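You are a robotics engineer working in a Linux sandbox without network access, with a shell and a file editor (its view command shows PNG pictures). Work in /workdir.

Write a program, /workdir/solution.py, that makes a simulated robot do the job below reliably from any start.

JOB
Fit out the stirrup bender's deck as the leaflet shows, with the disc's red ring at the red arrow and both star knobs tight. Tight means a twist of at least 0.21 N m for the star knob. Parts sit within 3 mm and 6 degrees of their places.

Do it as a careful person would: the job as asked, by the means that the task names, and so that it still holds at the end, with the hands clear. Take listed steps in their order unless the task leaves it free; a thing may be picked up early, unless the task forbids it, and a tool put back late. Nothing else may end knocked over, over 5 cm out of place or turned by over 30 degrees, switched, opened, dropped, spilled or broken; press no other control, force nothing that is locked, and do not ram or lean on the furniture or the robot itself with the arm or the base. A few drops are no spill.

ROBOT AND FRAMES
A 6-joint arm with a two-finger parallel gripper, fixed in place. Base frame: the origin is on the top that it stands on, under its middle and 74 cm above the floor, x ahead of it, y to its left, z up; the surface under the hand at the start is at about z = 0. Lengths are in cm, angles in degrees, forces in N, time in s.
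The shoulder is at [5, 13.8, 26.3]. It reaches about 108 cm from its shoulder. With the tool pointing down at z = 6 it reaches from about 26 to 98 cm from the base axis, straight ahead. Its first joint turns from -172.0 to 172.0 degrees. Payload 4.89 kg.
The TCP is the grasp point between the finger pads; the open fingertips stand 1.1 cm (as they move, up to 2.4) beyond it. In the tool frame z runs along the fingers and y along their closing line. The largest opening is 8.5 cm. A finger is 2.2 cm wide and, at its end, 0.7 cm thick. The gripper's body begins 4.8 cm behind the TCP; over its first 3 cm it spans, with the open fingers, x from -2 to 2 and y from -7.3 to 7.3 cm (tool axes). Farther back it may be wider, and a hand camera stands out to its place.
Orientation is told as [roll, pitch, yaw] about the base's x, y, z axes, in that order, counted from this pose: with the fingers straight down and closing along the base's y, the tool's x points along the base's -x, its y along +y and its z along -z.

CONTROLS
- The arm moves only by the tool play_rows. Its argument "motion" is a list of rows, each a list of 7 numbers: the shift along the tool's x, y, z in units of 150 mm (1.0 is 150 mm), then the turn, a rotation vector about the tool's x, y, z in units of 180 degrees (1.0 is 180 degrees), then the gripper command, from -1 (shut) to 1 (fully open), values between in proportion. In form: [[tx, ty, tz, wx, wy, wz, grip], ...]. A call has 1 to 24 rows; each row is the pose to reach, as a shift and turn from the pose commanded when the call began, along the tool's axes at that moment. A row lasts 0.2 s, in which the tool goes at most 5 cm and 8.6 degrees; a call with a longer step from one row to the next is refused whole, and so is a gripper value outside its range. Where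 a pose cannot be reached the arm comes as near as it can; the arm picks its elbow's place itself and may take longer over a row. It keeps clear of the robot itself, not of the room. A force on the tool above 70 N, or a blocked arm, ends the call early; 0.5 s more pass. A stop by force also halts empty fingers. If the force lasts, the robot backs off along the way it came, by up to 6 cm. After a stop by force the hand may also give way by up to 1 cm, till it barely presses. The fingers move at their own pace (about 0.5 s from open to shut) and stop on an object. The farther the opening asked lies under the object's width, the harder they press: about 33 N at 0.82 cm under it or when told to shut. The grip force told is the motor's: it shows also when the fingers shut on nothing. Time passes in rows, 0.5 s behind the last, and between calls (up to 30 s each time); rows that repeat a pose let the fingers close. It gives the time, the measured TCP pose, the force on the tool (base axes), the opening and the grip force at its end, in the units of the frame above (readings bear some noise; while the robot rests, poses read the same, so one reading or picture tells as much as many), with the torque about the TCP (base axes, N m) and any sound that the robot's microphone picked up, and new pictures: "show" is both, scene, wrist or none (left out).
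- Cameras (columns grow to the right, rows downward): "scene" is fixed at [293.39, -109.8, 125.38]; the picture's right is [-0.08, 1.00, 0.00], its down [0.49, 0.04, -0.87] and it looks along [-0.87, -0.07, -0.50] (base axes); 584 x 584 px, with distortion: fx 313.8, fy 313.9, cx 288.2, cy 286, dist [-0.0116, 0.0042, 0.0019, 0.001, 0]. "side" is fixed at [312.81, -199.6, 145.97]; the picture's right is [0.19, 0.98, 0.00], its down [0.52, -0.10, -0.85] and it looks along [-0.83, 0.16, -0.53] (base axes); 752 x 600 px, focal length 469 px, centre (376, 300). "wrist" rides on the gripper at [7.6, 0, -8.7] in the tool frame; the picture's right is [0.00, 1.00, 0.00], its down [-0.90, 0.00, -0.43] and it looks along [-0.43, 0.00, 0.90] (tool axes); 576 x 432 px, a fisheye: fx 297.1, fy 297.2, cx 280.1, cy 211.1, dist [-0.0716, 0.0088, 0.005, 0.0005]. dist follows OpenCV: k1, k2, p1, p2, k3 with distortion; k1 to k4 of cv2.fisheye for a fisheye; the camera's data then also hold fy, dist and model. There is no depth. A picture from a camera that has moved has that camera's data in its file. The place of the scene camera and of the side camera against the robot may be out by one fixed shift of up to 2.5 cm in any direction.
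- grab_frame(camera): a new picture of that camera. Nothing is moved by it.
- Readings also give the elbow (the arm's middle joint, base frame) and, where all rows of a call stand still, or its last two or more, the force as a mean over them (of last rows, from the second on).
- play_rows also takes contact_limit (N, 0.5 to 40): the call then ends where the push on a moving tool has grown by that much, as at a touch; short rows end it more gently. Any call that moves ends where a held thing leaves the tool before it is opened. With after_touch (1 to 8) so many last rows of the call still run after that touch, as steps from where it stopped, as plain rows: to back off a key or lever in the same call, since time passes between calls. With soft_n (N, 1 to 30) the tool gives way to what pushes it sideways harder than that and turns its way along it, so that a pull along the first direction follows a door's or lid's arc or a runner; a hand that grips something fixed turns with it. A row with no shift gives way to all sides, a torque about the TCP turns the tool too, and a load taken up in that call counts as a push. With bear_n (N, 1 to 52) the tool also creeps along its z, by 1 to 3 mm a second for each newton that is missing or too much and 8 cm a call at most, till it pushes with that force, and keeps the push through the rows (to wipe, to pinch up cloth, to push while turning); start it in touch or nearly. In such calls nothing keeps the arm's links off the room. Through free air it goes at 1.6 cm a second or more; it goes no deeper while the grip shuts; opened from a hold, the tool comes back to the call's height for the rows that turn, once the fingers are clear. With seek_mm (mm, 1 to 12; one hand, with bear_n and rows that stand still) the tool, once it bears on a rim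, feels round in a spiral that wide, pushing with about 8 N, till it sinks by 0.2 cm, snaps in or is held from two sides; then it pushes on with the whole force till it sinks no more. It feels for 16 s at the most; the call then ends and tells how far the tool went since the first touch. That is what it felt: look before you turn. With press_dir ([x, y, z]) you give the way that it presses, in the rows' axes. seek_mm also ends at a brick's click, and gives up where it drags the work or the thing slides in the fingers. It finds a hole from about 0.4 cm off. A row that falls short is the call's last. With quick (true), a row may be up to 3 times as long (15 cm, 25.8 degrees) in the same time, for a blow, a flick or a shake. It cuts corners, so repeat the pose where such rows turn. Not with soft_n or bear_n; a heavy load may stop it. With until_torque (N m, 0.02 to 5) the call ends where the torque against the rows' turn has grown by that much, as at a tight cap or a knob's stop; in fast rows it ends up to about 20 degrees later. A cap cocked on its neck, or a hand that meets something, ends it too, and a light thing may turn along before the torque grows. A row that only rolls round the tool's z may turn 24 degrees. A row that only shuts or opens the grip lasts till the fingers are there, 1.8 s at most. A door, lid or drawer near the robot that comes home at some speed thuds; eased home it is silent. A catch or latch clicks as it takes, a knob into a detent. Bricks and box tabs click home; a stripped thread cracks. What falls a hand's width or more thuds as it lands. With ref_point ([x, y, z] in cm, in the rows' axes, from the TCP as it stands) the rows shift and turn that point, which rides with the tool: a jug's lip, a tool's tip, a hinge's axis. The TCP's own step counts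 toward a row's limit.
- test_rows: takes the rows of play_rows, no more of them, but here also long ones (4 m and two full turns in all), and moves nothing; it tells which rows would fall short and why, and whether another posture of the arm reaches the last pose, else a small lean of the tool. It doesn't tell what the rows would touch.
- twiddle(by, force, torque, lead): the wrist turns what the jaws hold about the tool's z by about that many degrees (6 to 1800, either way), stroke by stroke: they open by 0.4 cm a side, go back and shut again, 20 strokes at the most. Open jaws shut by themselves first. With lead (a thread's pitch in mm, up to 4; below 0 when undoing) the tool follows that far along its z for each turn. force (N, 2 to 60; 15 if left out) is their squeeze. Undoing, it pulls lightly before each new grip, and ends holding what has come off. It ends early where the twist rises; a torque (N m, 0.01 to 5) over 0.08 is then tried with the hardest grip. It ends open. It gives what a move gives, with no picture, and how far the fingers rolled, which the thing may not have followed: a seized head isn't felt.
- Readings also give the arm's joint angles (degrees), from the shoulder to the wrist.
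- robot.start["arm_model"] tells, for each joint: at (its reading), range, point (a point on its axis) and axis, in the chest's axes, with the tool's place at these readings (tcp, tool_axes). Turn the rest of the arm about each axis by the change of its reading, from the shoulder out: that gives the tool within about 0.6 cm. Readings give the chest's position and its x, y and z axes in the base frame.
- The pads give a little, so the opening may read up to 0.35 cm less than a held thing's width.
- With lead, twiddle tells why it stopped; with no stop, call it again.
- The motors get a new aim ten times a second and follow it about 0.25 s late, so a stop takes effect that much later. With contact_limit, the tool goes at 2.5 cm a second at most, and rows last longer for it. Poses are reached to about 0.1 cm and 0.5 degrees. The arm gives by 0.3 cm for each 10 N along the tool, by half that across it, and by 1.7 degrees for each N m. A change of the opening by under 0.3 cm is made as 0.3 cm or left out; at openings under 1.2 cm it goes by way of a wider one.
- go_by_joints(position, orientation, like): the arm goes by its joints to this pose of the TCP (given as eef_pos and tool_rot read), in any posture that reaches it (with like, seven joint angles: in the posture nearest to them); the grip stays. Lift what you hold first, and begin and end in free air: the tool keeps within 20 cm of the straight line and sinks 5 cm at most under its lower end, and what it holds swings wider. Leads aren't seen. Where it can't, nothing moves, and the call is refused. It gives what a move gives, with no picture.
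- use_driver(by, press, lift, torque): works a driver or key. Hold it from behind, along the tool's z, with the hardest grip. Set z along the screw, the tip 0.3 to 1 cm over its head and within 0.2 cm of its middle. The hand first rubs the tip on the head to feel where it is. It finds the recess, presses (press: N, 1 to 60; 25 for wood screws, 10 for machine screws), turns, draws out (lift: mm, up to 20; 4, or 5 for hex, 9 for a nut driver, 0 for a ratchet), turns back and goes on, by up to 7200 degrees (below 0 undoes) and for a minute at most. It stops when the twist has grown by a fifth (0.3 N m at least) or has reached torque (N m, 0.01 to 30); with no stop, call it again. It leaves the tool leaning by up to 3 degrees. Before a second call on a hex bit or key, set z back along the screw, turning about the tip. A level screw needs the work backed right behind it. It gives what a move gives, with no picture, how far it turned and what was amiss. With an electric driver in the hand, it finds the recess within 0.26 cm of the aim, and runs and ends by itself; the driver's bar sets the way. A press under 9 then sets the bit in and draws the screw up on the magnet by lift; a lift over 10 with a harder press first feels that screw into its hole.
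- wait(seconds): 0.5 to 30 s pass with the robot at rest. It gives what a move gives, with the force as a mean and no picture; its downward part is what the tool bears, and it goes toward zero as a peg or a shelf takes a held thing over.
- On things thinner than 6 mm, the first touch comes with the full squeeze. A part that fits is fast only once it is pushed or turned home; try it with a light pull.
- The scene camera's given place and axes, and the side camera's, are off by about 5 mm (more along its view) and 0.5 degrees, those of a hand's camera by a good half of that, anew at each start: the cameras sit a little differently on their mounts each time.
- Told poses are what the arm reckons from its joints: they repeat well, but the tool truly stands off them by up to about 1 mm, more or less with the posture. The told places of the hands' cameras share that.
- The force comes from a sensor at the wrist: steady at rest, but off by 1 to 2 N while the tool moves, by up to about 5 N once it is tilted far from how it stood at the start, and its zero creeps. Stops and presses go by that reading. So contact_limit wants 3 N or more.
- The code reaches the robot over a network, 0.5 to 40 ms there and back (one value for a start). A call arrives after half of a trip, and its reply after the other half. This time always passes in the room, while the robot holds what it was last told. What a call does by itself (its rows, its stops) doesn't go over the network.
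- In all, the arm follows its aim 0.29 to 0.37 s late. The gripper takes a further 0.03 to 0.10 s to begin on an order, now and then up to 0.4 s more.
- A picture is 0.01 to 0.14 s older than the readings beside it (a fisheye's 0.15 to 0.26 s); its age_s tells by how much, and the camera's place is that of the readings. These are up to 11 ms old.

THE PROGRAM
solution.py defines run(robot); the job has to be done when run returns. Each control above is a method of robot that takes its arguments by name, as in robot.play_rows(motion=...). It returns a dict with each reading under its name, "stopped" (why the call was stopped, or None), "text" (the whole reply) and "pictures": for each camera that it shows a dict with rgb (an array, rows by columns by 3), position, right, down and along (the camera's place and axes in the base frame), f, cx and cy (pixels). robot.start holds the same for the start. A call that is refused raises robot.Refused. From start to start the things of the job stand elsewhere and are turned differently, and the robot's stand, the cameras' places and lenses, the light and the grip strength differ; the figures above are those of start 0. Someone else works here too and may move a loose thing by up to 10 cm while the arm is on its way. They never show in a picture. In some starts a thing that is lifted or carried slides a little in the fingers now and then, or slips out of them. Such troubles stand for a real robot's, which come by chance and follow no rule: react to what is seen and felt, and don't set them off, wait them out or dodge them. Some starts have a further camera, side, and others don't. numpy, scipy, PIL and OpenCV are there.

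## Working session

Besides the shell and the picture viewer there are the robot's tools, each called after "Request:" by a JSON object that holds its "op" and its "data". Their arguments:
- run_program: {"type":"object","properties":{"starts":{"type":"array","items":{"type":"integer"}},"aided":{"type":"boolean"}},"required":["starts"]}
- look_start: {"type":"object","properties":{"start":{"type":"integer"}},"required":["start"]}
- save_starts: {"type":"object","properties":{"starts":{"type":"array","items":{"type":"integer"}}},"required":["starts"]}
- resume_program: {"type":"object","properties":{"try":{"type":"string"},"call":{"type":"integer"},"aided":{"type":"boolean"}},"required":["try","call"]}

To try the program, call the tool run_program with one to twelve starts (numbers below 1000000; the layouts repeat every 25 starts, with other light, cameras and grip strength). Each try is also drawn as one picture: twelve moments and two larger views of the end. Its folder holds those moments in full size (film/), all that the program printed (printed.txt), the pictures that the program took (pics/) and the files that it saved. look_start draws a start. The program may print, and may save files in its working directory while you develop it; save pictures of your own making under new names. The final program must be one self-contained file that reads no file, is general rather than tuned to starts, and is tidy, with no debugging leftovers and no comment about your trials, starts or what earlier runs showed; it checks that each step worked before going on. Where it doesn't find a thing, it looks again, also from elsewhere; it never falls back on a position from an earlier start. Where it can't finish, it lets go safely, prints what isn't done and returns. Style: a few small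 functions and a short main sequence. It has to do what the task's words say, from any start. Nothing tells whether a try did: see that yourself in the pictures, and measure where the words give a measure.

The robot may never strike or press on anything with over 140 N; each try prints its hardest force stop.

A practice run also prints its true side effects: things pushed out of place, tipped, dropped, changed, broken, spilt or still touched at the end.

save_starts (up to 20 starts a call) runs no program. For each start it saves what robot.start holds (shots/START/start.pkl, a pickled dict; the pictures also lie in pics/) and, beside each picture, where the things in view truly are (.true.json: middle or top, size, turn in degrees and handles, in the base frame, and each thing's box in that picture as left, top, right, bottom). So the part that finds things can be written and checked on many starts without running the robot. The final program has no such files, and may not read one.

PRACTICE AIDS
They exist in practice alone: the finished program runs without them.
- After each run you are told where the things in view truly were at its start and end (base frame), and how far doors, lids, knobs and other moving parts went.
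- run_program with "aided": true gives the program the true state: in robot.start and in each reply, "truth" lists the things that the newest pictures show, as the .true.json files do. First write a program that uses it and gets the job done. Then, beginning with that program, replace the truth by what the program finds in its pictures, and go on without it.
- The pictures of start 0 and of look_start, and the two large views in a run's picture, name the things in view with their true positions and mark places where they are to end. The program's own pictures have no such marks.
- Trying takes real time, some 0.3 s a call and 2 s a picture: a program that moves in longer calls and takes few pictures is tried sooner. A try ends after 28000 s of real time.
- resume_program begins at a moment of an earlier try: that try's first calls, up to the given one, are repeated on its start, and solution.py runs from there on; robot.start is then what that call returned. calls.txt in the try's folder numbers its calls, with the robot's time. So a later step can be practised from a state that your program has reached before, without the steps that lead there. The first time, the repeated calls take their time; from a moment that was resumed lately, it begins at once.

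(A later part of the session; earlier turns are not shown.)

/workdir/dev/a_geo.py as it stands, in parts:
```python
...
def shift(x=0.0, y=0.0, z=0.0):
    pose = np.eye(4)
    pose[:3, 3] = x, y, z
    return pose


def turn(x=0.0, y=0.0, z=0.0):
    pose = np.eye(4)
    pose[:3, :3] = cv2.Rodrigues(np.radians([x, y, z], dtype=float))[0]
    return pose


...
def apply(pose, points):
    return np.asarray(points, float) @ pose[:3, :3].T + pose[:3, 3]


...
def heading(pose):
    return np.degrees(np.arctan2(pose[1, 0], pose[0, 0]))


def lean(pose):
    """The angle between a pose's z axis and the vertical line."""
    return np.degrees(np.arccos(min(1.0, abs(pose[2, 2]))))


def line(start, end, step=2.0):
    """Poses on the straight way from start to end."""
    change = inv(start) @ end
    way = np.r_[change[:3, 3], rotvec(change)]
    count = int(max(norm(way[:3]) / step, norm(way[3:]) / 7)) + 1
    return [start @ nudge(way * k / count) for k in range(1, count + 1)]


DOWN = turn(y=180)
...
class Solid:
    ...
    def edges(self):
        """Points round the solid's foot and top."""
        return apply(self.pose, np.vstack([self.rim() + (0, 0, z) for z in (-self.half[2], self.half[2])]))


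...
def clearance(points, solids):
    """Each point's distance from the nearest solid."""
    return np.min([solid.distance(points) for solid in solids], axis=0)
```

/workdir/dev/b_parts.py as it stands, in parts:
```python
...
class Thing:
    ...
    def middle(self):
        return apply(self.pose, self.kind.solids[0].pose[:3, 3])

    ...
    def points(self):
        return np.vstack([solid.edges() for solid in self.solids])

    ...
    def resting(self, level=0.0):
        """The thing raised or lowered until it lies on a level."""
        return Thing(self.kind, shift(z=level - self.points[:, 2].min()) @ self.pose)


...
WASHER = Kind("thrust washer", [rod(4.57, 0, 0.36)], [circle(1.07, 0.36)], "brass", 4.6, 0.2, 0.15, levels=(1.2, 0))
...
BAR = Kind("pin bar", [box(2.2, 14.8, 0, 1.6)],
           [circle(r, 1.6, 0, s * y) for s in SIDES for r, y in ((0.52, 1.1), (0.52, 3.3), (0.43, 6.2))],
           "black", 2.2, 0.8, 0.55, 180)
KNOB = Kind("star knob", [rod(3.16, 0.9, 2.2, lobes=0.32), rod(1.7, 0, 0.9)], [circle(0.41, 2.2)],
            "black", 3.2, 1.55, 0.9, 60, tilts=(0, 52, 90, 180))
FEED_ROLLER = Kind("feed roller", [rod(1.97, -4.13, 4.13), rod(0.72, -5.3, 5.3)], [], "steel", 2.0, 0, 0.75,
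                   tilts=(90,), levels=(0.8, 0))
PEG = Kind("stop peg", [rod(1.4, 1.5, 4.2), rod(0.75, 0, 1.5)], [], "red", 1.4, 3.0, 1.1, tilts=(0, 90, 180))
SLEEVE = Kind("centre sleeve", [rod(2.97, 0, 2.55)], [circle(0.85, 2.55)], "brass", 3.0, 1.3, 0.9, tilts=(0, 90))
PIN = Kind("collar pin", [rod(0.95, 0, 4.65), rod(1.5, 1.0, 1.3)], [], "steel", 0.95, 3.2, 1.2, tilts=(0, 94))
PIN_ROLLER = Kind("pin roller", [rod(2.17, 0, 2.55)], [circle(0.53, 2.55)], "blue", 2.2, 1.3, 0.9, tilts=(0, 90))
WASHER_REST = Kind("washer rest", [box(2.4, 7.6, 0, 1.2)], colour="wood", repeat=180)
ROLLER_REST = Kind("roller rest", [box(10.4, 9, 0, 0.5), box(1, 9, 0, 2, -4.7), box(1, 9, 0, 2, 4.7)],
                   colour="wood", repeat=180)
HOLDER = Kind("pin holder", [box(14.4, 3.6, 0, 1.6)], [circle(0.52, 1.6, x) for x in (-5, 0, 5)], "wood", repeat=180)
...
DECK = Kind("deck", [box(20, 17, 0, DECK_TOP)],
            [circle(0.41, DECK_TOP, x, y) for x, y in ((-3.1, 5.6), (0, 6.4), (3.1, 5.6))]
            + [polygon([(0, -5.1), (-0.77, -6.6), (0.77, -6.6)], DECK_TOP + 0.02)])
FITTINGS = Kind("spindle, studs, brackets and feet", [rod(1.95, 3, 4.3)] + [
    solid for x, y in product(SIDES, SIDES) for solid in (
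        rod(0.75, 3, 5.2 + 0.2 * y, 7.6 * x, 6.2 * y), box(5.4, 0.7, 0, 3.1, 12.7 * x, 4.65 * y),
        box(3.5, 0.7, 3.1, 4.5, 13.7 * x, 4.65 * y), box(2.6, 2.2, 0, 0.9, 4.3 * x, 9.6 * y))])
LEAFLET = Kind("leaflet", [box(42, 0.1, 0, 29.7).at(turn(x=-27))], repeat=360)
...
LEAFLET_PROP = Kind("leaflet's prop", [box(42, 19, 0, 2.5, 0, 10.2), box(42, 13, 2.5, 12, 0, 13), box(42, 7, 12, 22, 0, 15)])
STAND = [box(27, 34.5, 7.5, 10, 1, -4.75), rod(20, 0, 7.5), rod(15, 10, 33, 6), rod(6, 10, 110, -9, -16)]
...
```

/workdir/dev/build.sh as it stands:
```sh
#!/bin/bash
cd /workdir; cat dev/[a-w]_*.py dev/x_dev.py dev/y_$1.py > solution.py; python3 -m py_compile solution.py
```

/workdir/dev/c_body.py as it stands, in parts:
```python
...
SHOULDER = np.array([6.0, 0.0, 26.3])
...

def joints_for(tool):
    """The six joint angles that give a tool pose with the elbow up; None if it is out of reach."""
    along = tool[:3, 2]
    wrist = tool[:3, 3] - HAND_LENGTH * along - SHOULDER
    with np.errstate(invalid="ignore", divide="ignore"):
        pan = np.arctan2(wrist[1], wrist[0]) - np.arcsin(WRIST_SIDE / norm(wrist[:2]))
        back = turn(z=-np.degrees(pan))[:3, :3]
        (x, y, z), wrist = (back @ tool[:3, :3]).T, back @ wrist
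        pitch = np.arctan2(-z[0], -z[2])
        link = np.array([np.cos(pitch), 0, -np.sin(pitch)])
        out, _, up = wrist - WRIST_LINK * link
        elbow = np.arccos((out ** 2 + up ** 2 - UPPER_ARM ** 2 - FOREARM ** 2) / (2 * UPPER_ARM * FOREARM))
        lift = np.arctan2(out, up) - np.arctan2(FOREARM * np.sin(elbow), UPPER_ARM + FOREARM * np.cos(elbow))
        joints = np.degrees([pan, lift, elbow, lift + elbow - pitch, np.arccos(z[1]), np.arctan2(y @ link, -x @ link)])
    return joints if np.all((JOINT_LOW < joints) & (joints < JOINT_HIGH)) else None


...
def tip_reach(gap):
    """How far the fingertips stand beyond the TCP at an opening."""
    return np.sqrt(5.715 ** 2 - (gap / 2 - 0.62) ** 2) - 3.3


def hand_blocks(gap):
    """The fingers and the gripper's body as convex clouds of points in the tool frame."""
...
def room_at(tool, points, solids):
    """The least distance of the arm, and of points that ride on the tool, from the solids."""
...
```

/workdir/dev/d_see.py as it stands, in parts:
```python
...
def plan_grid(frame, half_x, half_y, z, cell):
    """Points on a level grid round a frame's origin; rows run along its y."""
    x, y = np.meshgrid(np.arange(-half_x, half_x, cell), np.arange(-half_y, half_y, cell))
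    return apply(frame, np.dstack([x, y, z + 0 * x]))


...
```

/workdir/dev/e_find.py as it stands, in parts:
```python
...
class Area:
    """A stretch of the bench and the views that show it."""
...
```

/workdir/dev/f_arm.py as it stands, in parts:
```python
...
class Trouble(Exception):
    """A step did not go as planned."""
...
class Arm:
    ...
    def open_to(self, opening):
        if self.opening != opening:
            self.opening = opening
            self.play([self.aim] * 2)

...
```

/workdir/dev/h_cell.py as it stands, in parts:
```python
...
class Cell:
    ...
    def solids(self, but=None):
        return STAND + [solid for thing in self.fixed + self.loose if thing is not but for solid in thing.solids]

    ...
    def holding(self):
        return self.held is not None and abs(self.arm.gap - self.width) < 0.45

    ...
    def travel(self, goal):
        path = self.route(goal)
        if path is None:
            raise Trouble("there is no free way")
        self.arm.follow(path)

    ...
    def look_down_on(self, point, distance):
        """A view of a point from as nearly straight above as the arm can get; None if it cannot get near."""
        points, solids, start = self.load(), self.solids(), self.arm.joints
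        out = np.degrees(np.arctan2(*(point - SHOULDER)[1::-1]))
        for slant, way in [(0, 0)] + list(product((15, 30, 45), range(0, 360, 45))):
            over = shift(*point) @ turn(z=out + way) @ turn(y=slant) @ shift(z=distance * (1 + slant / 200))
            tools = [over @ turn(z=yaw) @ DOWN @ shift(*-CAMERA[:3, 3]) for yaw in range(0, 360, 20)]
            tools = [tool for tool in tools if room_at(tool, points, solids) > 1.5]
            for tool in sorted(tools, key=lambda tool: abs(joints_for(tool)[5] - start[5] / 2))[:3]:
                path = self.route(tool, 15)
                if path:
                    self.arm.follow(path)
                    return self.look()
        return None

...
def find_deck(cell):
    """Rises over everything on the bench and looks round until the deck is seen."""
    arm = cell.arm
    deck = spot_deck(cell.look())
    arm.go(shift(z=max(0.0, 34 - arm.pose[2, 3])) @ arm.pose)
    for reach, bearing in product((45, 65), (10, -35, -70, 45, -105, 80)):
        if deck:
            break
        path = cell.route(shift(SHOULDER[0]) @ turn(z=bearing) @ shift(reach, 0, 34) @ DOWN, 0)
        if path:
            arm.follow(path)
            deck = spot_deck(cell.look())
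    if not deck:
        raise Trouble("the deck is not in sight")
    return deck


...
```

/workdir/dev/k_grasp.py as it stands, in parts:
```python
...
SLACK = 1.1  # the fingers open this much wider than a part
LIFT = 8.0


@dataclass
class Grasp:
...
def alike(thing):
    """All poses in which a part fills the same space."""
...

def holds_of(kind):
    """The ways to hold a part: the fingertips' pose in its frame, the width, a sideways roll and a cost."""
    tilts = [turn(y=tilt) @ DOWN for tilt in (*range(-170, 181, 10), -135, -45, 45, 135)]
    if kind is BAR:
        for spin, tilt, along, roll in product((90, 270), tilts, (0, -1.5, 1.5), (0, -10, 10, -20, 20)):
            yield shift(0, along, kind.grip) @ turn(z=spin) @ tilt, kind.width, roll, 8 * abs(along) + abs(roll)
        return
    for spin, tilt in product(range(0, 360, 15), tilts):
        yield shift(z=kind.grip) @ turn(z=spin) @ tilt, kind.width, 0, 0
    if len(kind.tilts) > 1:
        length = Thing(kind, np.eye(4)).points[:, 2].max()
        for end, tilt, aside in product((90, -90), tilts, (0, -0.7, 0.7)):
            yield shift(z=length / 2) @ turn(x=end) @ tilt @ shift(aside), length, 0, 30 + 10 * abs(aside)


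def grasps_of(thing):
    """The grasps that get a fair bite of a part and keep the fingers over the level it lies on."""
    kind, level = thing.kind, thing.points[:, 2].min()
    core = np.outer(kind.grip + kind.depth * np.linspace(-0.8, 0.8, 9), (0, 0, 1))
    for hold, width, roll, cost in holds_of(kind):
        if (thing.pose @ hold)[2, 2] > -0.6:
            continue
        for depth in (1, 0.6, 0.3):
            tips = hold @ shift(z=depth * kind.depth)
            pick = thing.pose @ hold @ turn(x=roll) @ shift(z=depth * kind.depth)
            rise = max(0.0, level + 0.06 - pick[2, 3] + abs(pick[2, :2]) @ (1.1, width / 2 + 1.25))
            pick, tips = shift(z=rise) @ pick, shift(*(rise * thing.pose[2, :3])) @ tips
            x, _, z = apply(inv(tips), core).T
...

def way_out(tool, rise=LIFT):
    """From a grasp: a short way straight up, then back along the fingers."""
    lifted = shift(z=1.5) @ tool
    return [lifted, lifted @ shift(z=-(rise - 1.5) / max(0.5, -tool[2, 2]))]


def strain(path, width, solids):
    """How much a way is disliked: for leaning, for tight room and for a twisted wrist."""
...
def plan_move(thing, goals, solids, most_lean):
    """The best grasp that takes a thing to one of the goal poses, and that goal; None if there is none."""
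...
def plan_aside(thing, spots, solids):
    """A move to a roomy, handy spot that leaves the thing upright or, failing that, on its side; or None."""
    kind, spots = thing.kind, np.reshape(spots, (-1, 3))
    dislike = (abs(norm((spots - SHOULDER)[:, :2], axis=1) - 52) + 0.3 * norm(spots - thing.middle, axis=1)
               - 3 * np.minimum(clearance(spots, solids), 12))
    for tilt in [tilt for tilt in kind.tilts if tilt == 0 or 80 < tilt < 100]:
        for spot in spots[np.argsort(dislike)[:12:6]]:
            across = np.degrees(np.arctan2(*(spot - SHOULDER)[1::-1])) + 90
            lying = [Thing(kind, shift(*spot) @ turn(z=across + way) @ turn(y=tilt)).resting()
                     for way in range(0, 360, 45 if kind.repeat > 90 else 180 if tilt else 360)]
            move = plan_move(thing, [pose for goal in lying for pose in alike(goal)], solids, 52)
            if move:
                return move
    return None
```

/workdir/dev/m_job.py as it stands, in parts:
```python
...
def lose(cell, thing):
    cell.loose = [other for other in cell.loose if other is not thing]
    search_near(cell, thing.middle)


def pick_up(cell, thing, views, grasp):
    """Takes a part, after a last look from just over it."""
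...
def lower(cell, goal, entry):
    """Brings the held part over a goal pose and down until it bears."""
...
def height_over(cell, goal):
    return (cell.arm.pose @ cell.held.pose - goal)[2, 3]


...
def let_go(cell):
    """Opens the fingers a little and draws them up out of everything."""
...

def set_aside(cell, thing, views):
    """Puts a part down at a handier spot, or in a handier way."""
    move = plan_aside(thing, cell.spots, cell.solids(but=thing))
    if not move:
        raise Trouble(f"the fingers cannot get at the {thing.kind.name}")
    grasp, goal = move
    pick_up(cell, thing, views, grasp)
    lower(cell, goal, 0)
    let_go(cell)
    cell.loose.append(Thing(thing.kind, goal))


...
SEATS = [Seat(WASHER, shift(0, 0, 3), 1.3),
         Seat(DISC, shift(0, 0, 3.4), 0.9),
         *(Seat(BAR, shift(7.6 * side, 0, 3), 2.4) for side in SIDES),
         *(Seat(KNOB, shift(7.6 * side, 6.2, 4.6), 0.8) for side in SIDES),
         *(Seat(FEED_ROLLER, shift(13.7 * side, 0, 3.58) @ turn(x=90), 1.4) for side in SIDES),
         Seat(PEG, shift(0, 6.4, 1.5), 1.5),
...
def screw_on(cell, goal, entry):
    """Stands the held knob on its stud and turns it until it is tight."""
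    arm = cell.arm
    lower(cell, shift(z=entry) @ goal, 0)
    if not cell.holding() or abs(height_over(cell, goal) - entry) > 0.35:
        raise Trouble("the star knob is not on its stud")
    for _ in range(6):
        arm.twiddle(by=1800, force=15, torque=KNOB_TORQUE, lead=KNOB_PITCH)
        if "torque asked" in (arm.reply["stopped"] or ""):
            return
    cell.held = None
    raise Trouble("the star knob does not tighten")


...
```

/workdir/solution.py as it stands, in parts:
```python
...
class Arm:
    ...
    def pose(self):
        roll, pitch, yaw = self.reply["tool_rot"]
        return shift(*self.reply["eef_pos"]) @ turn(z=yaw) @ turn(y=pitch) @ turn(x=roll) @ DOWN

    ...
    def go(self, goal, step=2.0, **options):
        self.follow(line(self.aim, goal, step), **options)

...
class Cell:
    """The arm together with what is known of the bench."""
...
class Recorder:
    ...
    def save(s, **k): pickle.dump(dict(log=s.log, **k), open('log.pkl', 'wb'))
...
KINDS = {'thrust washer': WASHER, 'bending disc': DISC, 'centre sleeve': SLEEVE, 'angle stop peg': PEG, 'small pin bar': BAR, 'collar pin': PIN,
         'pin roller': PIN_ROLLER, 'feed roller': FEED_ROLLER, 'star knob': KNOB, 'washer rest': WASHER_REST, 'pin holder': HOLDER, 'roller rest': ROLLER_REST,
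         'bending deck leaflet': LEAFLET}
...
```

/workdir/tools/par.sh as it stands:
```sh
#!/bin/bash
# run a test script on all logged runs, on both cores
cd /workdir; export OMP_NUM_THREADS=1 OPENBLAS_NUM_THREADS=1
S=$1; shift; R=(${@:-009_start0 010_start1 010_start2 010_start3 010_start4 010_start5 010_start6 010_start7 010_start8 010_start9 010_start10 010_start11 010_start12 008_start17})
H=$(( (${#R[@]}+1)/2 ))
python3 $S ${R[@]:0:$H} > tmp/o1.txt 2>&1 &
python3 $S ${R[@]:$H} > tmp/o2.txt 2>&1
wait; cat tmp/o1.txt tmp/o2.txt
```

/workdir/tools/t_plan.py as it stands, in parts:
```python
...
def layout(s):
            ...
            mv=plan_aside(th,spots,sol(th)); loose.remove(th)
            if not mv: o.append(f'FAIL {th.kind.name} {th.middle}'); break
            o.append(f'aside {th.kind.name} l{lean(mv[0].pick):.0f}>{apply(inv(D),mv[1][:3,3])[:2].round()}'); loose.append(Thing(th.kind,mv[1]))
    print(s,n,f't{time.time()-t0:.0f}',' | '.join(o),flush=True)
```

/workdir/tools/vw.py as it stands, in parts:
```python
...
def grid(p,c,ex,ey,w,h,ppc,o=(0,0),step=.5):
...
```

```bash
cd /workdir && python3 - <<'E'
s=open('dev/k_grasp.py').read()
a=s.index('def holds_of'); b=s.index('def way_out')
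s=s[:a]+'''def holds_of(kind):
    """The ways to hold a part: the fingertips' pose in its frame, the width between them and a cost."""
    tilts = [turn(y=tilt) @ DOWN for tilt in (*range(-170, 181, 10), -135, -45, 45, 135)]
    spins, offsets = ((90, 270), (0, -1.5, 1.5)) if kind is BAR else (range(0, 360, 15), (0,))
    for spin, tilt, along in product(spins, tilts, offsets):
        yield shift(0, along, kind.grip) @ turn(z=spin) @ tilt, kind.width, 20 * abs(along)
    if len(kind.tilts) > 1:
        length = Thing(kind, np.eye(4)).points[:, 2].max()
        for end, tilt, aside in product((90, -90), tilts, (0, -0.7, 0.7)):
            yield shift(z=length / 2) @ turn(x=end) @ tilt @ shift(aside), length, 40 + 10 * abs(aside)


def grasps_of(thing):
    """The grasps that get a fair bite of a part and keep the fingers over the level it lies on."""
    kind, level = thing.kind, thing.points[:, 2].min()
    core = apply(thing.pose, np.outer(kind.grip + kind.depth * np.linspace(-0.8, 0.8, 9), (0, 0, 1)))
    for (hold, width, cost), depth in product(holds_of(kind), (1, 0.6, 0.3)):
        tips = thing.pose @ hold @ shift(z=depth * kind.depth)
        if tips[2, 2] < -0.6:
            rise = max(0.0, level + 0.06 - tips[2, 3] + abs(tips[2, :2]) @ (1.1, width / 2 + 1.25))
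            x, _, z = apply(inv(shift(z=rise) @ tips), core).T
            if np.minimum(1.1 - abs(x), -z).max() > 0.22:
                pick = shift(z=rise) @ tips @ shift(z=-tip_reach(width))
                yield Grasp(pick, Thing(kind, inv(pick) @ thing.pose), width, cost + 50 * (1 - depth) + 10 * rise)


'''+s[b:]
s=s.replace('''    dislike = (abs(norm((spots - SHOULDER)[:, :2], axis=1) - 52) + 0.3 * norm(spots - thing.middle, axis=1)
               - 3 * np.minimum(clearance(spots, solids), 12))
''','''    dislike = (abs(norm((spots - SHOULDER)[:, :2], axis=1) - 52) + np.maximum(abs(bearing(spots)), 60)
               + 0.3 * norm(spots - thing.middle, axis=1) - 3 * np.minimum(clearance(spots, solids), 12))
''').replace('''            across = np.degrees(np.arctan2(*(spot - SHOULDER)[1::-1])) + 90
            lying = [Thing(kind, shift(*spot) @ turn(z=across + way) @ turn(y=tilt)).resting()''','''            lying = [Thing(kind, shift(*spot) @ turn(z=bearing(spot) + 90 + way) @ turn(y=tilt)).resting()''')
s=s.rstrip('\n')+'''


def plan_rake(thing, solids):
    """Tool poses between which the fingertips draw a thing away from the robot's stand; or None."""
    ways = sorted((heading(thing.pose) + side for side in (0, 180)),
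                  key=lambda way: -np.cos(np.radians(way - bearing(thing.middle))))
    frame = shift(*thing.middle[:2]) @ turn(z=ways[0] if thing.kind is BAR else bearing(thing.middle))
    x, _, z = apply(inv(frame), thing.solids[0].edges()).T
    for length, slant, flip in product((12, 9, 6), (20, 30, 40, 45, 50, 55), (0, 180)):
        behind = (x - z * np.tan(np.radians(slant))).min() - 0.4
        tips = frame @ shift(behind, 0, 0.3) @ turn(y=slant) @ shift(-1.1) @ turn(z=flip) @ DOWN
        start, pull = tips @ shift(z=-tip_reach(RAKE_GAP)), shift(*(length * frame[:3, 0]))
        path = [*line(start, pull @ start, 1), *way_out(start), *way_out(pull @ start)]
        if (np.isfinite(strain([start] + path, RAKE_GAP - SLACK, solids))
                and all(clearance(apply(step, thing.points), solids).min() > 0.3 for step in line(np.eye(4), pull, 1))):
            return start, pull @ start
    return None


'''
s=s.replace("LIFT = 8.0\n","LIFT = 8.0\nRAKE_GAP = 4.0\n")
open('dev/k_grasp.py','w').write(s)
s=open('dev/c_body.py').read()
s=s.replace('''def joints_for(''','''def bearing(points):
    """The direction of points as seen from the first joint's axis."""
    return np.degrees(np.arctan2(points[..., 1], points[..., 0] - SHOULDER[0]))


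def joints_for(''')
open('dev/c_body.py','w').write(s)
s=open('dev/h_cell.py').read()
s=s.replace("        out = np.degrees(np.arctan2(*(point - SHOULDER)[1::-1]))\n","").replace("turn(z=out + way)","turn(z=bearing(point) + way)")
s=s.replace("for reach, bearing in product","for reach, way in product").replace("turn(z=bearing) @ shift(reach","turn(z=way) @ shift(reach")
open('dev/h_cell.py','w').write(s)
s=open('dev/m_job.py').read()
s=s.replace('''    if not move:
        raise Trouble(f"the fingers cannot get at the {thing.kind.name}")
    grasp, goal = move
    pick_up(cell, thing, views, grasp)
    lower(cell, goal, 0)
''','''    if not move:
        return rake_out(cell, thing)
    grasp, goal = move
    pick_up(cell, thing, views, grasp)
    lower(cell, goal, 0)
''').replace('''def set_aside(''','''def rake_out(cell, thing):
    """Draws a part that lies too near the robot's stand out into the open."""
    arm, stroke = cell.arm, plan_rake(thing, cell.solids(but=thing))
    if not stroke:
        raise Trouble(f"the fingers cannot get at the {thing.kind.name}")
    start, end = stroke
    cell.travel(way_out(start)[1])
    arm.open_to(RAKE_GAP)
    for tool in (way_out(start)[0], start):
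        arm.go(tool, 0.5, contact_limit=8)
    arm.go(end, 0.5, contact_limit=25)
    let_go(cell)
    thing.pose = end @ inv(start) @ thing.pose
    lose(cell, thing)


def set_aside(''')
open('dev/m_job.py','w').write(s)
s=open('tools/t_plan.py').read()
s=s.replace("            if not mv: o.append(f'FAIL {th.kind.name} {th.middle}'); break\n","""            if not mv:
                rk=plan_rake(th,sol())
                if not rk: o.append(f'FAIL {th.kind.name} {th.middle}'); break
                o.append(f'rake {th.kind.name} l{lean(rk[0]):.0f} {norm(rk[0]-rk[1]):.0f}'); loose.append(Thing(th.kind,rk[1]@inv(rk[0])@th.pose)); continue
""")
open('tools/t_plan.py','w').write(s)
E
tools/par.sh tools/t_plan.py
cat > tools/t_lying.py <<'E'
__name__='x'
exec(open('/workdir/tools/t_plan.py').read())
D,things=layout(sys.argv[1]); L=[t for t in things if t.kind is LEAFLET][0]
sol=STAND+[s for t in things+[Thing(DECK,D),Thing(FITTINGS,D),Thing(LEAFLET_PROP,L.pose)] if t.kind in (DECK,FITTINGS,LEAFLET,LEAFLET_PROP,HOLDER,ROLLER_REST,WASHER_REST) for s in t.solids]
g=plan_grid(D,45,25,0,2).reshape(-1,3); spots=g[clearance(g,sol)>5]
for kind in (KNOB,PEG,SLEEVE,PIN,PIN_ROLLER,FEED_ROLLER,WASHER):
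    seated=Thing(kind,D@[s for s in SEATS if s.kind is kind][0].pose)
    for tilt in kind.tilts[len(kind.tilts)>1:]:
        o=[]
        for wall in (0,1):
            t0=time.time(); th=Thing(kind,D@shift(0,-18)@turn(y=tilt)).resting()
            if wall: th=Thing(kind,D@shift(0,(-8.5 if kind is not FEED_ROLLER else -10.7)-apply(inv(D),th.points)[:,1].max())@inv(D)@th.pose)
            for k in range(4):
                mv=plan_move(th,alike(seated),sol,2 if kind is KNOB else 25)
                if mv: o.append(f'seat l{lean(mv[0].pick):.0f}'); break
                mv=plan_aside(th,spots,sol)
                if not mv: o.append('FAIL'); break
                th=Thing(kind,mv[1]); o.append(f'l{lean(mv[0].pick):.0f}w{mv[0].width:.1f}c{mv[0].cost:.0f}>l{lean(mv[1]@inv(mv[0].held.pose)):.0f} tilt{np.degrees(np.arccos(mv[1][2,2].clip(-1,1))):.0f}')
            o.append(f't{time.time()-t0:.0f} ||')
        print(kind.name,tilt,*o,flush=True)
E
tools/par.sh tools/t_lying.py 010_start8 010_start3
```

```text
009_start0 17 t6 bending disc l10 c0 | pin bar l10 c0 | pin roller l10 c0
010_start1 17 t6 pin bar l10 c0
010_start2 17 t8 aside star knob l10>[  5. -23.] | aside star knob l20>[  5. -23.] | aside pin roller l0>[  5. -23.]
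010_start3 17 t7 pin bar l10 c0 | pin roller l20 c0
010_start4 17 t7 bending disc l20 c20 | aside pin roller l0>[ 23. -13.]
010_start5 17 t8 bending disc l20 c20 | rake pin bar l45 12 | pin bar l20 c2 | aside pin roller l0>[  9. -23.] | centre sleeve l10 c0
010_start6 17 t6 bending disc l20 c0
010_start7 17 t6 bending disc l20 c0
010_start8 17 t7 bending disc l20 c0 | pin bar l10 c35 | aside collar pin l0>[ 27. -13.]
010_start9 17 t7 bending disc l10 c0 | aside pin bar l30>[  9. -25.] | aside stop peg l0>[  9. -25.] | aside collar pin l0>[ 15. -17.]
010_start10 17 t8 aside star knob l20>[  3. -25.] | aside pin roller l0>[  3. -25.] | stop peg l10 c0
010_start11 17 t9 bending disc l20 c0 | pin bar l20 c2 | aside centre sleeve l30>[ 13. -21.] | collar pin l20 c0
010_start12 17 t8 aside pin bar l30>[-45.  23.] | aside star knob l20>[-39.  23.] | feed roller l15 c4 | aside pin roller l0>[-39.  23.]
008_start17 17 t7 bending disc l10 c0 | rake pin bar l45 12 | pin bar l20 c2
star knob 52 seat l52 t0 || FAIL t6 ||
star knob 90 l50w3.2c0>l40 tilt0 seat l0 t1 || l0w2.2c60>l0 tilt90 l50w3.2c0>l40 tilt0 seat l0 t3 ||
star knob 180 l50w3.2c8>l40 tilt90 l50w3.2c0>l40 tilt0 seat l0 t2 || l50w3.2c8>l40 tilt90 l50w3.2c1>l40 tilt0 seat l0 t2 ||
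stop peg 90 l50w1.4c9>l40 tilt0 seat l0 t1 || FAIL t2 ||
stop peg 180 FAIL t6 || FAIL t3 ||
centre sleeve 90 l50w3.0c20>l40 tilt0 seat l0 t3 || l0w2.5c75>l0 tilt90 l50w3.0c20>l40 tilt0 seat l0 t7 ||
collar pin 94 l49w0.9c11>l45 tilt0 seat l0 t1 || FAIL t1 ||
pin roller 90 l50w2.2c22>l40 tilt0 seat l0 t2 || FAIL t4 ||
feed roller 90 seat l0 t0 || seat l0 t0 ||
thrust washer 0 seat l0 t0 || FAIL t0 ||
star knob 52 seat l52 t0 || l38w2.2c55>l0 tilt90 l50w3.2c0>l40 tilt0 seat l0 t6 ||
star knob 90 l50w3.2c0>l40 tilt0 seat l0 t1 || l0w2.2c60>l0 tilt90 l50w3.2c0>l40 tilt0 seat l0 t2 ||
star knob 180 l40w3.2c8>l50 tilt90 l50w3.2c0>l40 tilt0 seat l0 t2 || l40w3.2c25>l50 tilt90 l50w3.2c1>l40 tilt0 seat l0 t3 ||
stop peg 90 l50w1.4c9>l40 tilt0 seat l0 t1 || FAIL t2 ||
stop peg 180 FAIL t7 || FAIL t3 ||
centre sleeve 90 l50w3.0c20>l40 tilt0 seat l0 t4 || l0w2.5c60>l0 tilt90 l50w3.0c20>l40 tilt180 seat l0 t6 ||
collar pin 94 l49w0.9c11>l45 tilt0 seat l0 t1 || FAIL t1 ||
pin roller 90 l50w2.2c22>l40 tilt0 seat l0 t2 || FAIL t4 ||
feed roller 90 seat l0 t0 || seat l0 t0 ||
thrust washer 0 seat l0 t0 || FAIL t0 ||
```

```bash
cd /workdir && python3 - <<'E'
__name__='x'
exec(open('/workdir/tools/t_plan.py').read())
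D,things=layout('010_start3'); sol=STAND+[s for t in [Thing(DECK,D),Thing(FITTINGS,D)] for s in t.solids]
kind=PIN_ROLLER; th=Thing(kind,D@shift(0,-8.5-1.09)@turn(y=90)).resting()
print(apply(inv(D),th.middle))
for g in grasps_of(th):
    if g.width>2.4 and lean(g.pick)<1: print(g.cost,apply(inv(D),g.pick[:3,3]),room_at(g.pick,np.vstack(hand_blocks(g.width+SLACK)),sol))
E
```

```text
[ 1.27 -9.59  1.09]
40.0 [ 1.27 -9.59  2.57] -0.27963431751183687
60.0 [ 1.27 -9.59  2.93] -0.2603656824881636
75.0 [ 1.27 -9.59  3.2 ] -0.010201257705608313
47.0 [  1.27 -10.29   2.57] -0.27963431751183687
67.0 [  1.27 -10.29   2.93] -0.2603656824881635
82.0 [  1.27 -10.29   3.2 ] 0.009634317511836799
47.0 [ 1.27 -8.89  2.57] -0.7102012577056076
67.0 [ 1.27 -8.89  2.93] -0.7102012577056094
82.0 [ 1.27 -8.89  3.2 ] -0.7102012577056058
40.0 [ 1.27 -9.59  2.57] -0.27963431751183687
60.0 [ 1.27 -9.59  2.93] -0.2603656824881637
75.0 [ 1.27 -9.59  3.2 ] -0.010201257705608313
47.0 [ 1.27 -8.89  2.57] -0.7102012577056085
67.0 [ 1.27 -8.89  2.93] -0.7102012577056094
82.0 [ 1.27 -8.89  3.2 ] -0.7102012577056058
47.0 [  1.27 -10.29   2.57] -0.27963431751183687
67.0 [  1.27 -10.29   2.93] -0.2603656824881635
82.0 [  1.27 -10.29   3.2 ] 0.009634317511836743
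```

```bash
cd /workdir && python3 - <<'E'
s=open('dev/k_grasp.py').read()
s=s.replace("(1, 0.6, 0.3))","(1, 0.6, 0.3, -0.2))")
open('dev/k_grasp.py','w').write(s)
s=open('dev/m_job.py').read()
s=s.replace('''    if not cell.holding() or abs(height_over(cell, goal) - entry) > 0.35:
        raise Trouble("the star knob is not on its stud")''','''    if not cell.holding() or abs(height_over(cell, goal) - entry) > 0.35 or lean(arm.pose) > 4:
        raise Trouble("the star knob does not stand square on its stud")''')
open('dev/m_job.py','w').write(s)
E
cat > dev/y_main.py <<'E'

import traceback
DEV = dict(robot=None, cell=None, lines=[], events=[])
def dlog(*a): DEV['lines'].append(f"[{DEV['robot'].n}] " + ' '.join(str(x) for x in a))
def brief(x):
    c = DEV['cell']
    if isinstance(x, Thing): return f"{x.kind.name}@{apply(inv(c.deck.pose), x.middle).round(2)}t{np.degrees(np.arccos(x.pose[2, 2].clip(-1, 1))):.0f}" if c.deck else x.kind.name
    if isinstance(x, Grasp): return f"grasp(l{lean(x.pick):.0f} w{x.width:.1f} c{x.cost:.0f})"
    if isinstance(x, Kind): return x.name
    if isinstance(x, Seat): return x.kind.name
    if isinstance(x, tuple): return ' '.join(brief(y) for y in x)
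    if isinstance(x, (bool, np.bool_, type(None))): return str(x)
    if isinstance(x, (float, np.floating)): return f'{x:.2f}'
    return ''
def truth_near(thing):
    T = sorted([t for t in DEV['robot'].truth or [] if KINDS.get(t['name']) is thing.kind], key=lambda t: norm(t['centre'] - thing.middle))
    z = Thing(thing.kind, np.eye(4)).points[:, 2]
    return f"true-est {(T[0]['centre'] - apply(thing.pose, (0, 0, (z.min() + z.max()) / 2))).round(2)} tilt {T[0]['tilt']}" if T else ''
def traced(name, f):
    def g(*a, **k):
        t0 = time.time()
        try: r = f(*a, **k)
        except Trouble as e: dlog(name, brief(a), 'RAISED', e); raise
        c = DEV['cell']; extra = ''
        if name in ('check_hold', 'lower', 'insert') and c.held:
            t = Thing(c.held.kind, c.arm.pose @ c.held.pose); extra = brief(t) + ' ' + (truth_near(t) if name == 'check_hold' else '')
        if name == 'locate': extra = truth_near(r[0])
        if name == 'find' and r: extra = truth_near(r) if a[-1] is True else ''
        dlog(name, brief(a), '->', brief(r) if r is not None or 'plan' in name or name == 'find' else '', extra, f'{time.time() - t0:.0f}s')
        return r
    return g
for _n in 'locate plan_move plan_aside plan_rake pick_up check_hold lower insert screw_on is_seated free_hand search_near survey find_leaflet measure_deck fit_part rake_out'.split():
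    globals()[_n] = traced(_n, globals()[_n])
Area.find = traced('find', Area.find)
_stock = take_stock
def take_stock(cell, area, fallen):
    pack = lambda things: [(t.kind.name, t.pose) for t in things]
    ev = dict(n=DEV['robot'].n, t=[v.reply['t'] for v in area.views], frame=area.frame, shape=area.grid.shape, fixed=pack(cell.fixed), loose=pack(cell.loose), fallen=fallen)
    _stock(cell, area, fallen); ev['after'] = pack(cell.loose); DEV['events'].append(ev)
_init = Cell.__init__
def _cell_init(self, robot): _init(self, robot); DEV['cell'] = self
Cell.__init__ = _cell_init
_run = run
def verdict(robot, cell):
    T = {}
    for e in [e for e in robot.log if 'pic' in e][-3:]:
        for t in e.get('truth') or []: T[t['name'], tuple(t['centre'])] = t
    if not T: return
    bad = []; worst = 0
    for s in SEATS:
        th = Thing(s.kind, cell.deck.pose @ s.pose); z = Thing(s.kind, np.eye(4)).points[:, 2]; c = apply(th.pose, (0, 0, (z.min() + z.max()) / 2))
        e = min([norm(t['centre'] - c) for t in T.values() if KINDS.get(t['name']) is s.kind], default=0 if s.kind is WASHER else 99)
        if e > 0.3: bad.append((s.kind.name, round(float(e), 2)))
        else: worst = max(worst, e)
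    print('VERDICT', bad or 'ok', round(worst, 2))
def run(robot):
    robot = DEV['robot'] = Recorder(robot); t0 = time.time()
    try: _run(robot)
    except Exception: print(traceback.format_exc()[-600:]); dlog(traceback.format_exc())
    cell = DEV['cell']
    robot.save(deck=cell.deck.pose if cell.deck else None, mount=cell.mount, events=DEV['events'], survey=DEV['events'][0]['n'] if DEV['events'] else None)
    open('dev.txt', 'w').write('\n'.join(' '.join(l.split()) for l in DEV['lines']) + '\n')
    print(f'{time.time() - t0:.0f}s', robot.n, 'calls')
    if cell.deck: verdict(robot, cell)
E
dev/build.sh main && wc -l solution.py
```

```text
1365 solution.py
```

Request:
{"op": "run_program", "data": {"starts": [17,20,2,8], "aided": true}}

```text
start 17: the program ran to its end; ended at 1418 s after 691 calls; force stops 0; side effects: none; picture: runs/011_start17/film.png
truly, at the start (base frame, cm): thrust washer middle [17.6, 38.1, 1.4], turned 2.0 degrees; bending disc middle [34.1, 1.2, 2.5], turned -158.0 degrees; centre sleeve middle [26.1, 39.6, 1.3], turned -99.0 degrees; small pin bar middle [3.8, 14.5, 0.8], turned -99.0 degrees; collar pin middle [74.1, 34.4, 2.4], turned -48.0 degrees; pin roller middle [66.8, 5.2, 1.3], turned 110.0 degrees; feed roller middle [60.7, 34.2, 1.8], turned 74.0 degrees; small pin bar middle [2.9, 41.9, 0.8], turned 102.0 degrees; collar pin middle [40.9, 12.5, 2.4], turned 80.0 degrees; feed roller middle [62.1, 39.0, 1.8], turned 74.0 degrees; star knob middle [86.8, 23.5, 1.1], turned 137.0 degrees; bending deck leaflet middle [39.3, 54.0, 13.3], turned 1.0 degrees; washer rest middle [17.6, 38.1, 0.6], turned 2.0 degrees
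truly, at the end (base frame, cm): bending disc middle [39.0, 22.4, 5.9], turned 0.0 degrees; centre sleeve middle [39.0, 22.5, 6.1], turned -129.0 degrees; angle stop peg middle [39.0, 28.9, 3.7], turned -133.0 degrees; small pin bar middle [31.4, 22.5, 3.8], turned -180.0 degrees; collar pin middle [74.1, 34.4, 2.4], turned -48.0 degrees; pin roller middle [66.8, 5.2, 1.3], turned 110.0 degrees; small pin bar middle [46.6, 22.5, 3.8], turned 180.0 degrees; collar pin middle [39.2, 19.8, 6.6], turned -97.0 degrees; pin roller middle [61.3, 17.6, 1.3], turned -14.0 degrees; feed roller middle [52.7, 22.6, 3.6], turned 180.0 degrees; star knob middle [46.6, 28.7, 5.7], turned 134.0 degrees; pin holder middle [66.0, 25.5, 0.8], turned 0.0 degrees; roller rest middle [61.4, 36.6, 1.0], turned -16.0 degrees
thrust washer: stopped in row 3: the held thing left the tool; the commanded pose is now the measured one; looking again
pin bar: a pose was out of reach; looking again
collar pin: the collar pin is not in its seat; looking again
collar pin: the fingers cannot get at the collar pin; looking again
collar pin: the fingers cannot get at the collar pin; looking again
collar pin: the collar pin is no longer where it was; looking again
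collar pin: the collar pin is no longer where it was; looking again
collar pin: the collar pin is no longer where it was; looking again
Stopped: no collar pin was found. Not fitted: collar pin, collar pin, pin roller, pin roller
1212s 691 calls
VERDICT [('collar pin', 1.0), ('collar pin', 7.89), ('pin roller', 22.89), ('pin roller', 30.35)] 0.13

start 20: the program ran to its end; ended at 1067 s after 458 calls; force stops 0; side effects: none; picture: runs/011_start20/film.png
truly, at the start (base frame, cm): thrust washer middle [10.6, 34.1, 1.4], turned 3.0 degrees; bending disc middle [8.6, 18.3, 2.5], turned 58.0 degrees; centre sleeve middle [47.2, 39.6, 1.3], turned -148.0 degrees; angle stop peg middle [67.9, 21.7, 2.2], turned -17.0 degrees; small pin bar middle [12.3, 45.3, 0.8], turned -65.0 degrees; collar pin middle [34.8, 9.8, 2.4], turned 84.0 degrees; pin roller middle [42.6, 10.4, 1.3], turned 46.0 degrees; feed roller middle [60.2, 40.9, 1.8], turned 107.0 degrees; small pin bar middle [-15.2, 42.4, 0.8], turned 114.0 degrees; collar pin middle [50.9, 25.9, 2.4], turned 37.0 degrees; pin roller middle [49.2, 46.1, 1.3], turned 25.0 degrees; feed roller middle [58.7, 45.6, 1.8], turned 107.0 degrees; star knob middle [51.5, 19.1, 1.1], turned 128.0 degrees; star knob middle [77.5, 21.0, 1.1], turned -52.0 degrees; pin holder middle [61.0, 30.5, 0.8], turned 0.0 degrees; roller rest middle [59.5, 43.2, 1.0], turned 17.0 degrees
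truly, at the end (base frame, cm): bending disc middle [34.0, 27.5, 5.9], turned 0.0 degrees; centre sleeve middle [34.0, 27.5, 6.1], turned -146.0 degrees; angle stop peg middle [34.0, 33.9, 3.7], turned 57.0 degrees; small pin bar middle [41.6, 27.5, 3.8], turned 0.0 degrees; collar pin middle [34.0, 24.2, 5.9], turned -173.0 degrees; pin roller middle [34.0, 24.2, 6.1], turned 121.0 degrees; feed roller middle [47.7, 27.5, 3.6], turned 180.0 degrees; small pin bar middle [26.4, 27.5, 3.8], turned 180.0 degrees; collar pin middle [26.4, 24.2, 5.9], turned 37.0 degrees; pin roller middle [26.4, 24.2, 6.1], turned 41.0 degrees; feed roller middle [20.3, 27.5, 3.6], turned -180.0 degrees; star knob middle [26.4, 33.7, 5.7], turned 163.0 degrees; star knob middle [41.6, 33.7, 5.7], turned -40.0 degrees; pin holder middle [61.0, 30.5, 0.8], turned 0.0 degrees; roller rest middle [59.5, 43.3, 1.0], turned 17.0 degrees; washer rest middle [10.6, 34.1, 0.6], turned 3.0 degrees
The deck is fitted out and both knobs are tight.
820s 458 calls
VERDICT ok 0.11

start 2: the program ran to its end; ended at 1122 s after 507 calls; force stops 0; side effects: none; picture: runs/011_start2/film.png
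truly, at the start (base frame, cm): thrust washer middle [28.2, 35.3, 1.4], turned -17.0 degrees; bending disc middle [35.3, 16.2, 2.5], turned 135.0 degrees; centre sleeve middle [46.6, 45.3, 1.3], turned 153.0 degrees; angle stop peg middle [70.2, 48.4, 2.2], turned -73.0 degrees; small pin bar middle [14.2, 28.4, 0.8], turned -33.0 degrees; collar pin middle [65.4, 44.4, 2.4], turned -54.0 degrees; pin roller middle [53.2, 42.6, 1.3], turned -106.0 degrees; feed roller middle [79.5, 37.4, 1.8], turned 73.0 degrees; small pin bar middle [21.0, 46.7, 0.8], turned 120.0 degrees; collar pin middle [93.7, 20.4, 2.4], turned 39.0 degrees; pin roller middle [69.8, 28.2, 1.3], turned 25.0 degrees; feed roller middle [81.0, 42.1, 1.8], turned 73.0 degrees; star knob middle [94.2, 41.5, 1.1], turned -11.0 degrees; pin holder middle [81.0, 30.5, 0.8], turned 0.0 degrees
truly, at the end (base frame, cm): bending disc middle [54.0, 27.5, 5.9], turned 0.0 degrees; centre sleeve middle [54.0, 27.5, 6.1], turned 139.0 degrees; angle stop peg middle [54.0, 33.9, 3.7], turned -29.0 degrees; small pin bar middle [61.6, 27.5, 3.8], turned 0.0 degrees; collar pin middle [46.4, 24.3, 5.9], turned -69.0 degrees; pin roller middle [46.4, 24.3, 6.1], turned -91.0 degrees; feed roller middle [67.7, 27.4, 3.6], turned 180.0 degrees; small pin bar middle [46.4, 27.5, 3.8], turned 180.0 degrees; collar pin middle [54.0, 24.2, 5.9], turned 128.0 degrees; pin roller middle [54.0, 24.2, 6.1], turned 129.0 degrees; feed roller middle [40.3, 27.5, 3.6], turned -180.0 degrees; star knob middle [61.6, 33.7, 5.7], turned -22.0 degrees; star knob middle [46.4, 33.7, 5.7], turned 144.0 degrees; pin holder middle [81.0, 30.5, 0.8], turned 0.0 degrees; roller rest middle [80.2, 39.7, 1.0], turned -17.0 degrees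; washer rest middle [28.2, 35.3, 0.6], turned -17.0 degrees
The deck is fitted out and both knobs are tight.
848s 507 calls
VERDICT ok 0.12

start 8: the program ran to its end; ended at 1043 s after 483 calls; force stops 0; side effects: none; picture: runs/011_start8/film.png
truly, at the start (base frame, cm): bending disc middle [11.4, 20.4, 2.5], turned -57.0 degrees; centre sleeve middle [18.7, 39.7, 1.3], turned 65.0 degrees; angle stop peg middle [30.8, 41.9, 2.2], turned 77.0 degrees; small pin bar middle [-1.0, 23.6, 0.8], turned -5.0 degrees; collar pin middle [49.5, 33.4, 2.4], turned -157.0 degrees; pin roller middle [47.4, 14.8, 1.3], turned 90.0 degrees; feed roller middle [50.7, 41.1, 1.8], turned 78.0 degrees; small pin bar middle [-11.9, 28.1, 0.8], turned -2.0 degrees; collar pin middle [36.1, 14.1, 2.4], turned 144.0 degrees; pin roller middle [47.8, 8.6, 1.3], turned 94.0 degrees; feed roller middle [51.8, 46.0, 1.8], turned 78.0 degrees; star knob middle [71.6, 48.7, 1.1], turned 75.0 degrees; star knob middle [76.0, 8.1, 1.1], turned -79.0 degrees; pin holder middle [61.0, 30.5, 0.8], turned 0.0 degrees; roller rest middle [51.2, 43.5, 1.0], turned -12.0 degrees
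truly, at the end (base frame, cm): bending disc middle [34.0, 27.5, 5.9], turned 0.0 degrees; centre sleeve middle [34.0, 27.5, 6.1], turned 93.0 degrees; angle stop peg middle [34.0, 33.9, 3.7], turned 108.0 degrees; small pin bar middle [41.6, 27.5, 3.8], turned 0.0 degrees; collar pin middle [34.0, 24.2, 5.9], turned -142.0 degrees; pin roller middle [26.4, 24.2, 6.1], turned 134.0 degrees; feed roller middle [47.7, 27.5, 3.6], turned -180.0 degrees; small pin bar middle [26.4, 27.5, 3.8], turned 1.0 degrees; collar pin middle [26.4, 24.2, 5.9], turned 158.0 degrees; pin roller middle [34.0, 24.1, 6.1], turned 171.0 degrees; feed roller middle [20.3, 27.5, 3.6], turned -180.0 degrees; star knob middle [41.6, 33.7, 5.7], turned 61.0 degrees; star knob middle [26.4, 33.7, 5.7], turned -43.0 degrees; pin holder middle [61.0, 30.5, 0.8], turned 0.0 degrees; roller rest middle [51.2, 43.5, 1.0], turned -12.0 degrees; washer rest middle [8.9, 35.9, 0.6], turned -4.0 degrees
centre sleeve: the centre sleeve is no longer where it was; looking again
The deck is fitted out and both knobs are tight.
862s 483 calls
VERDICT ok 0.11
```

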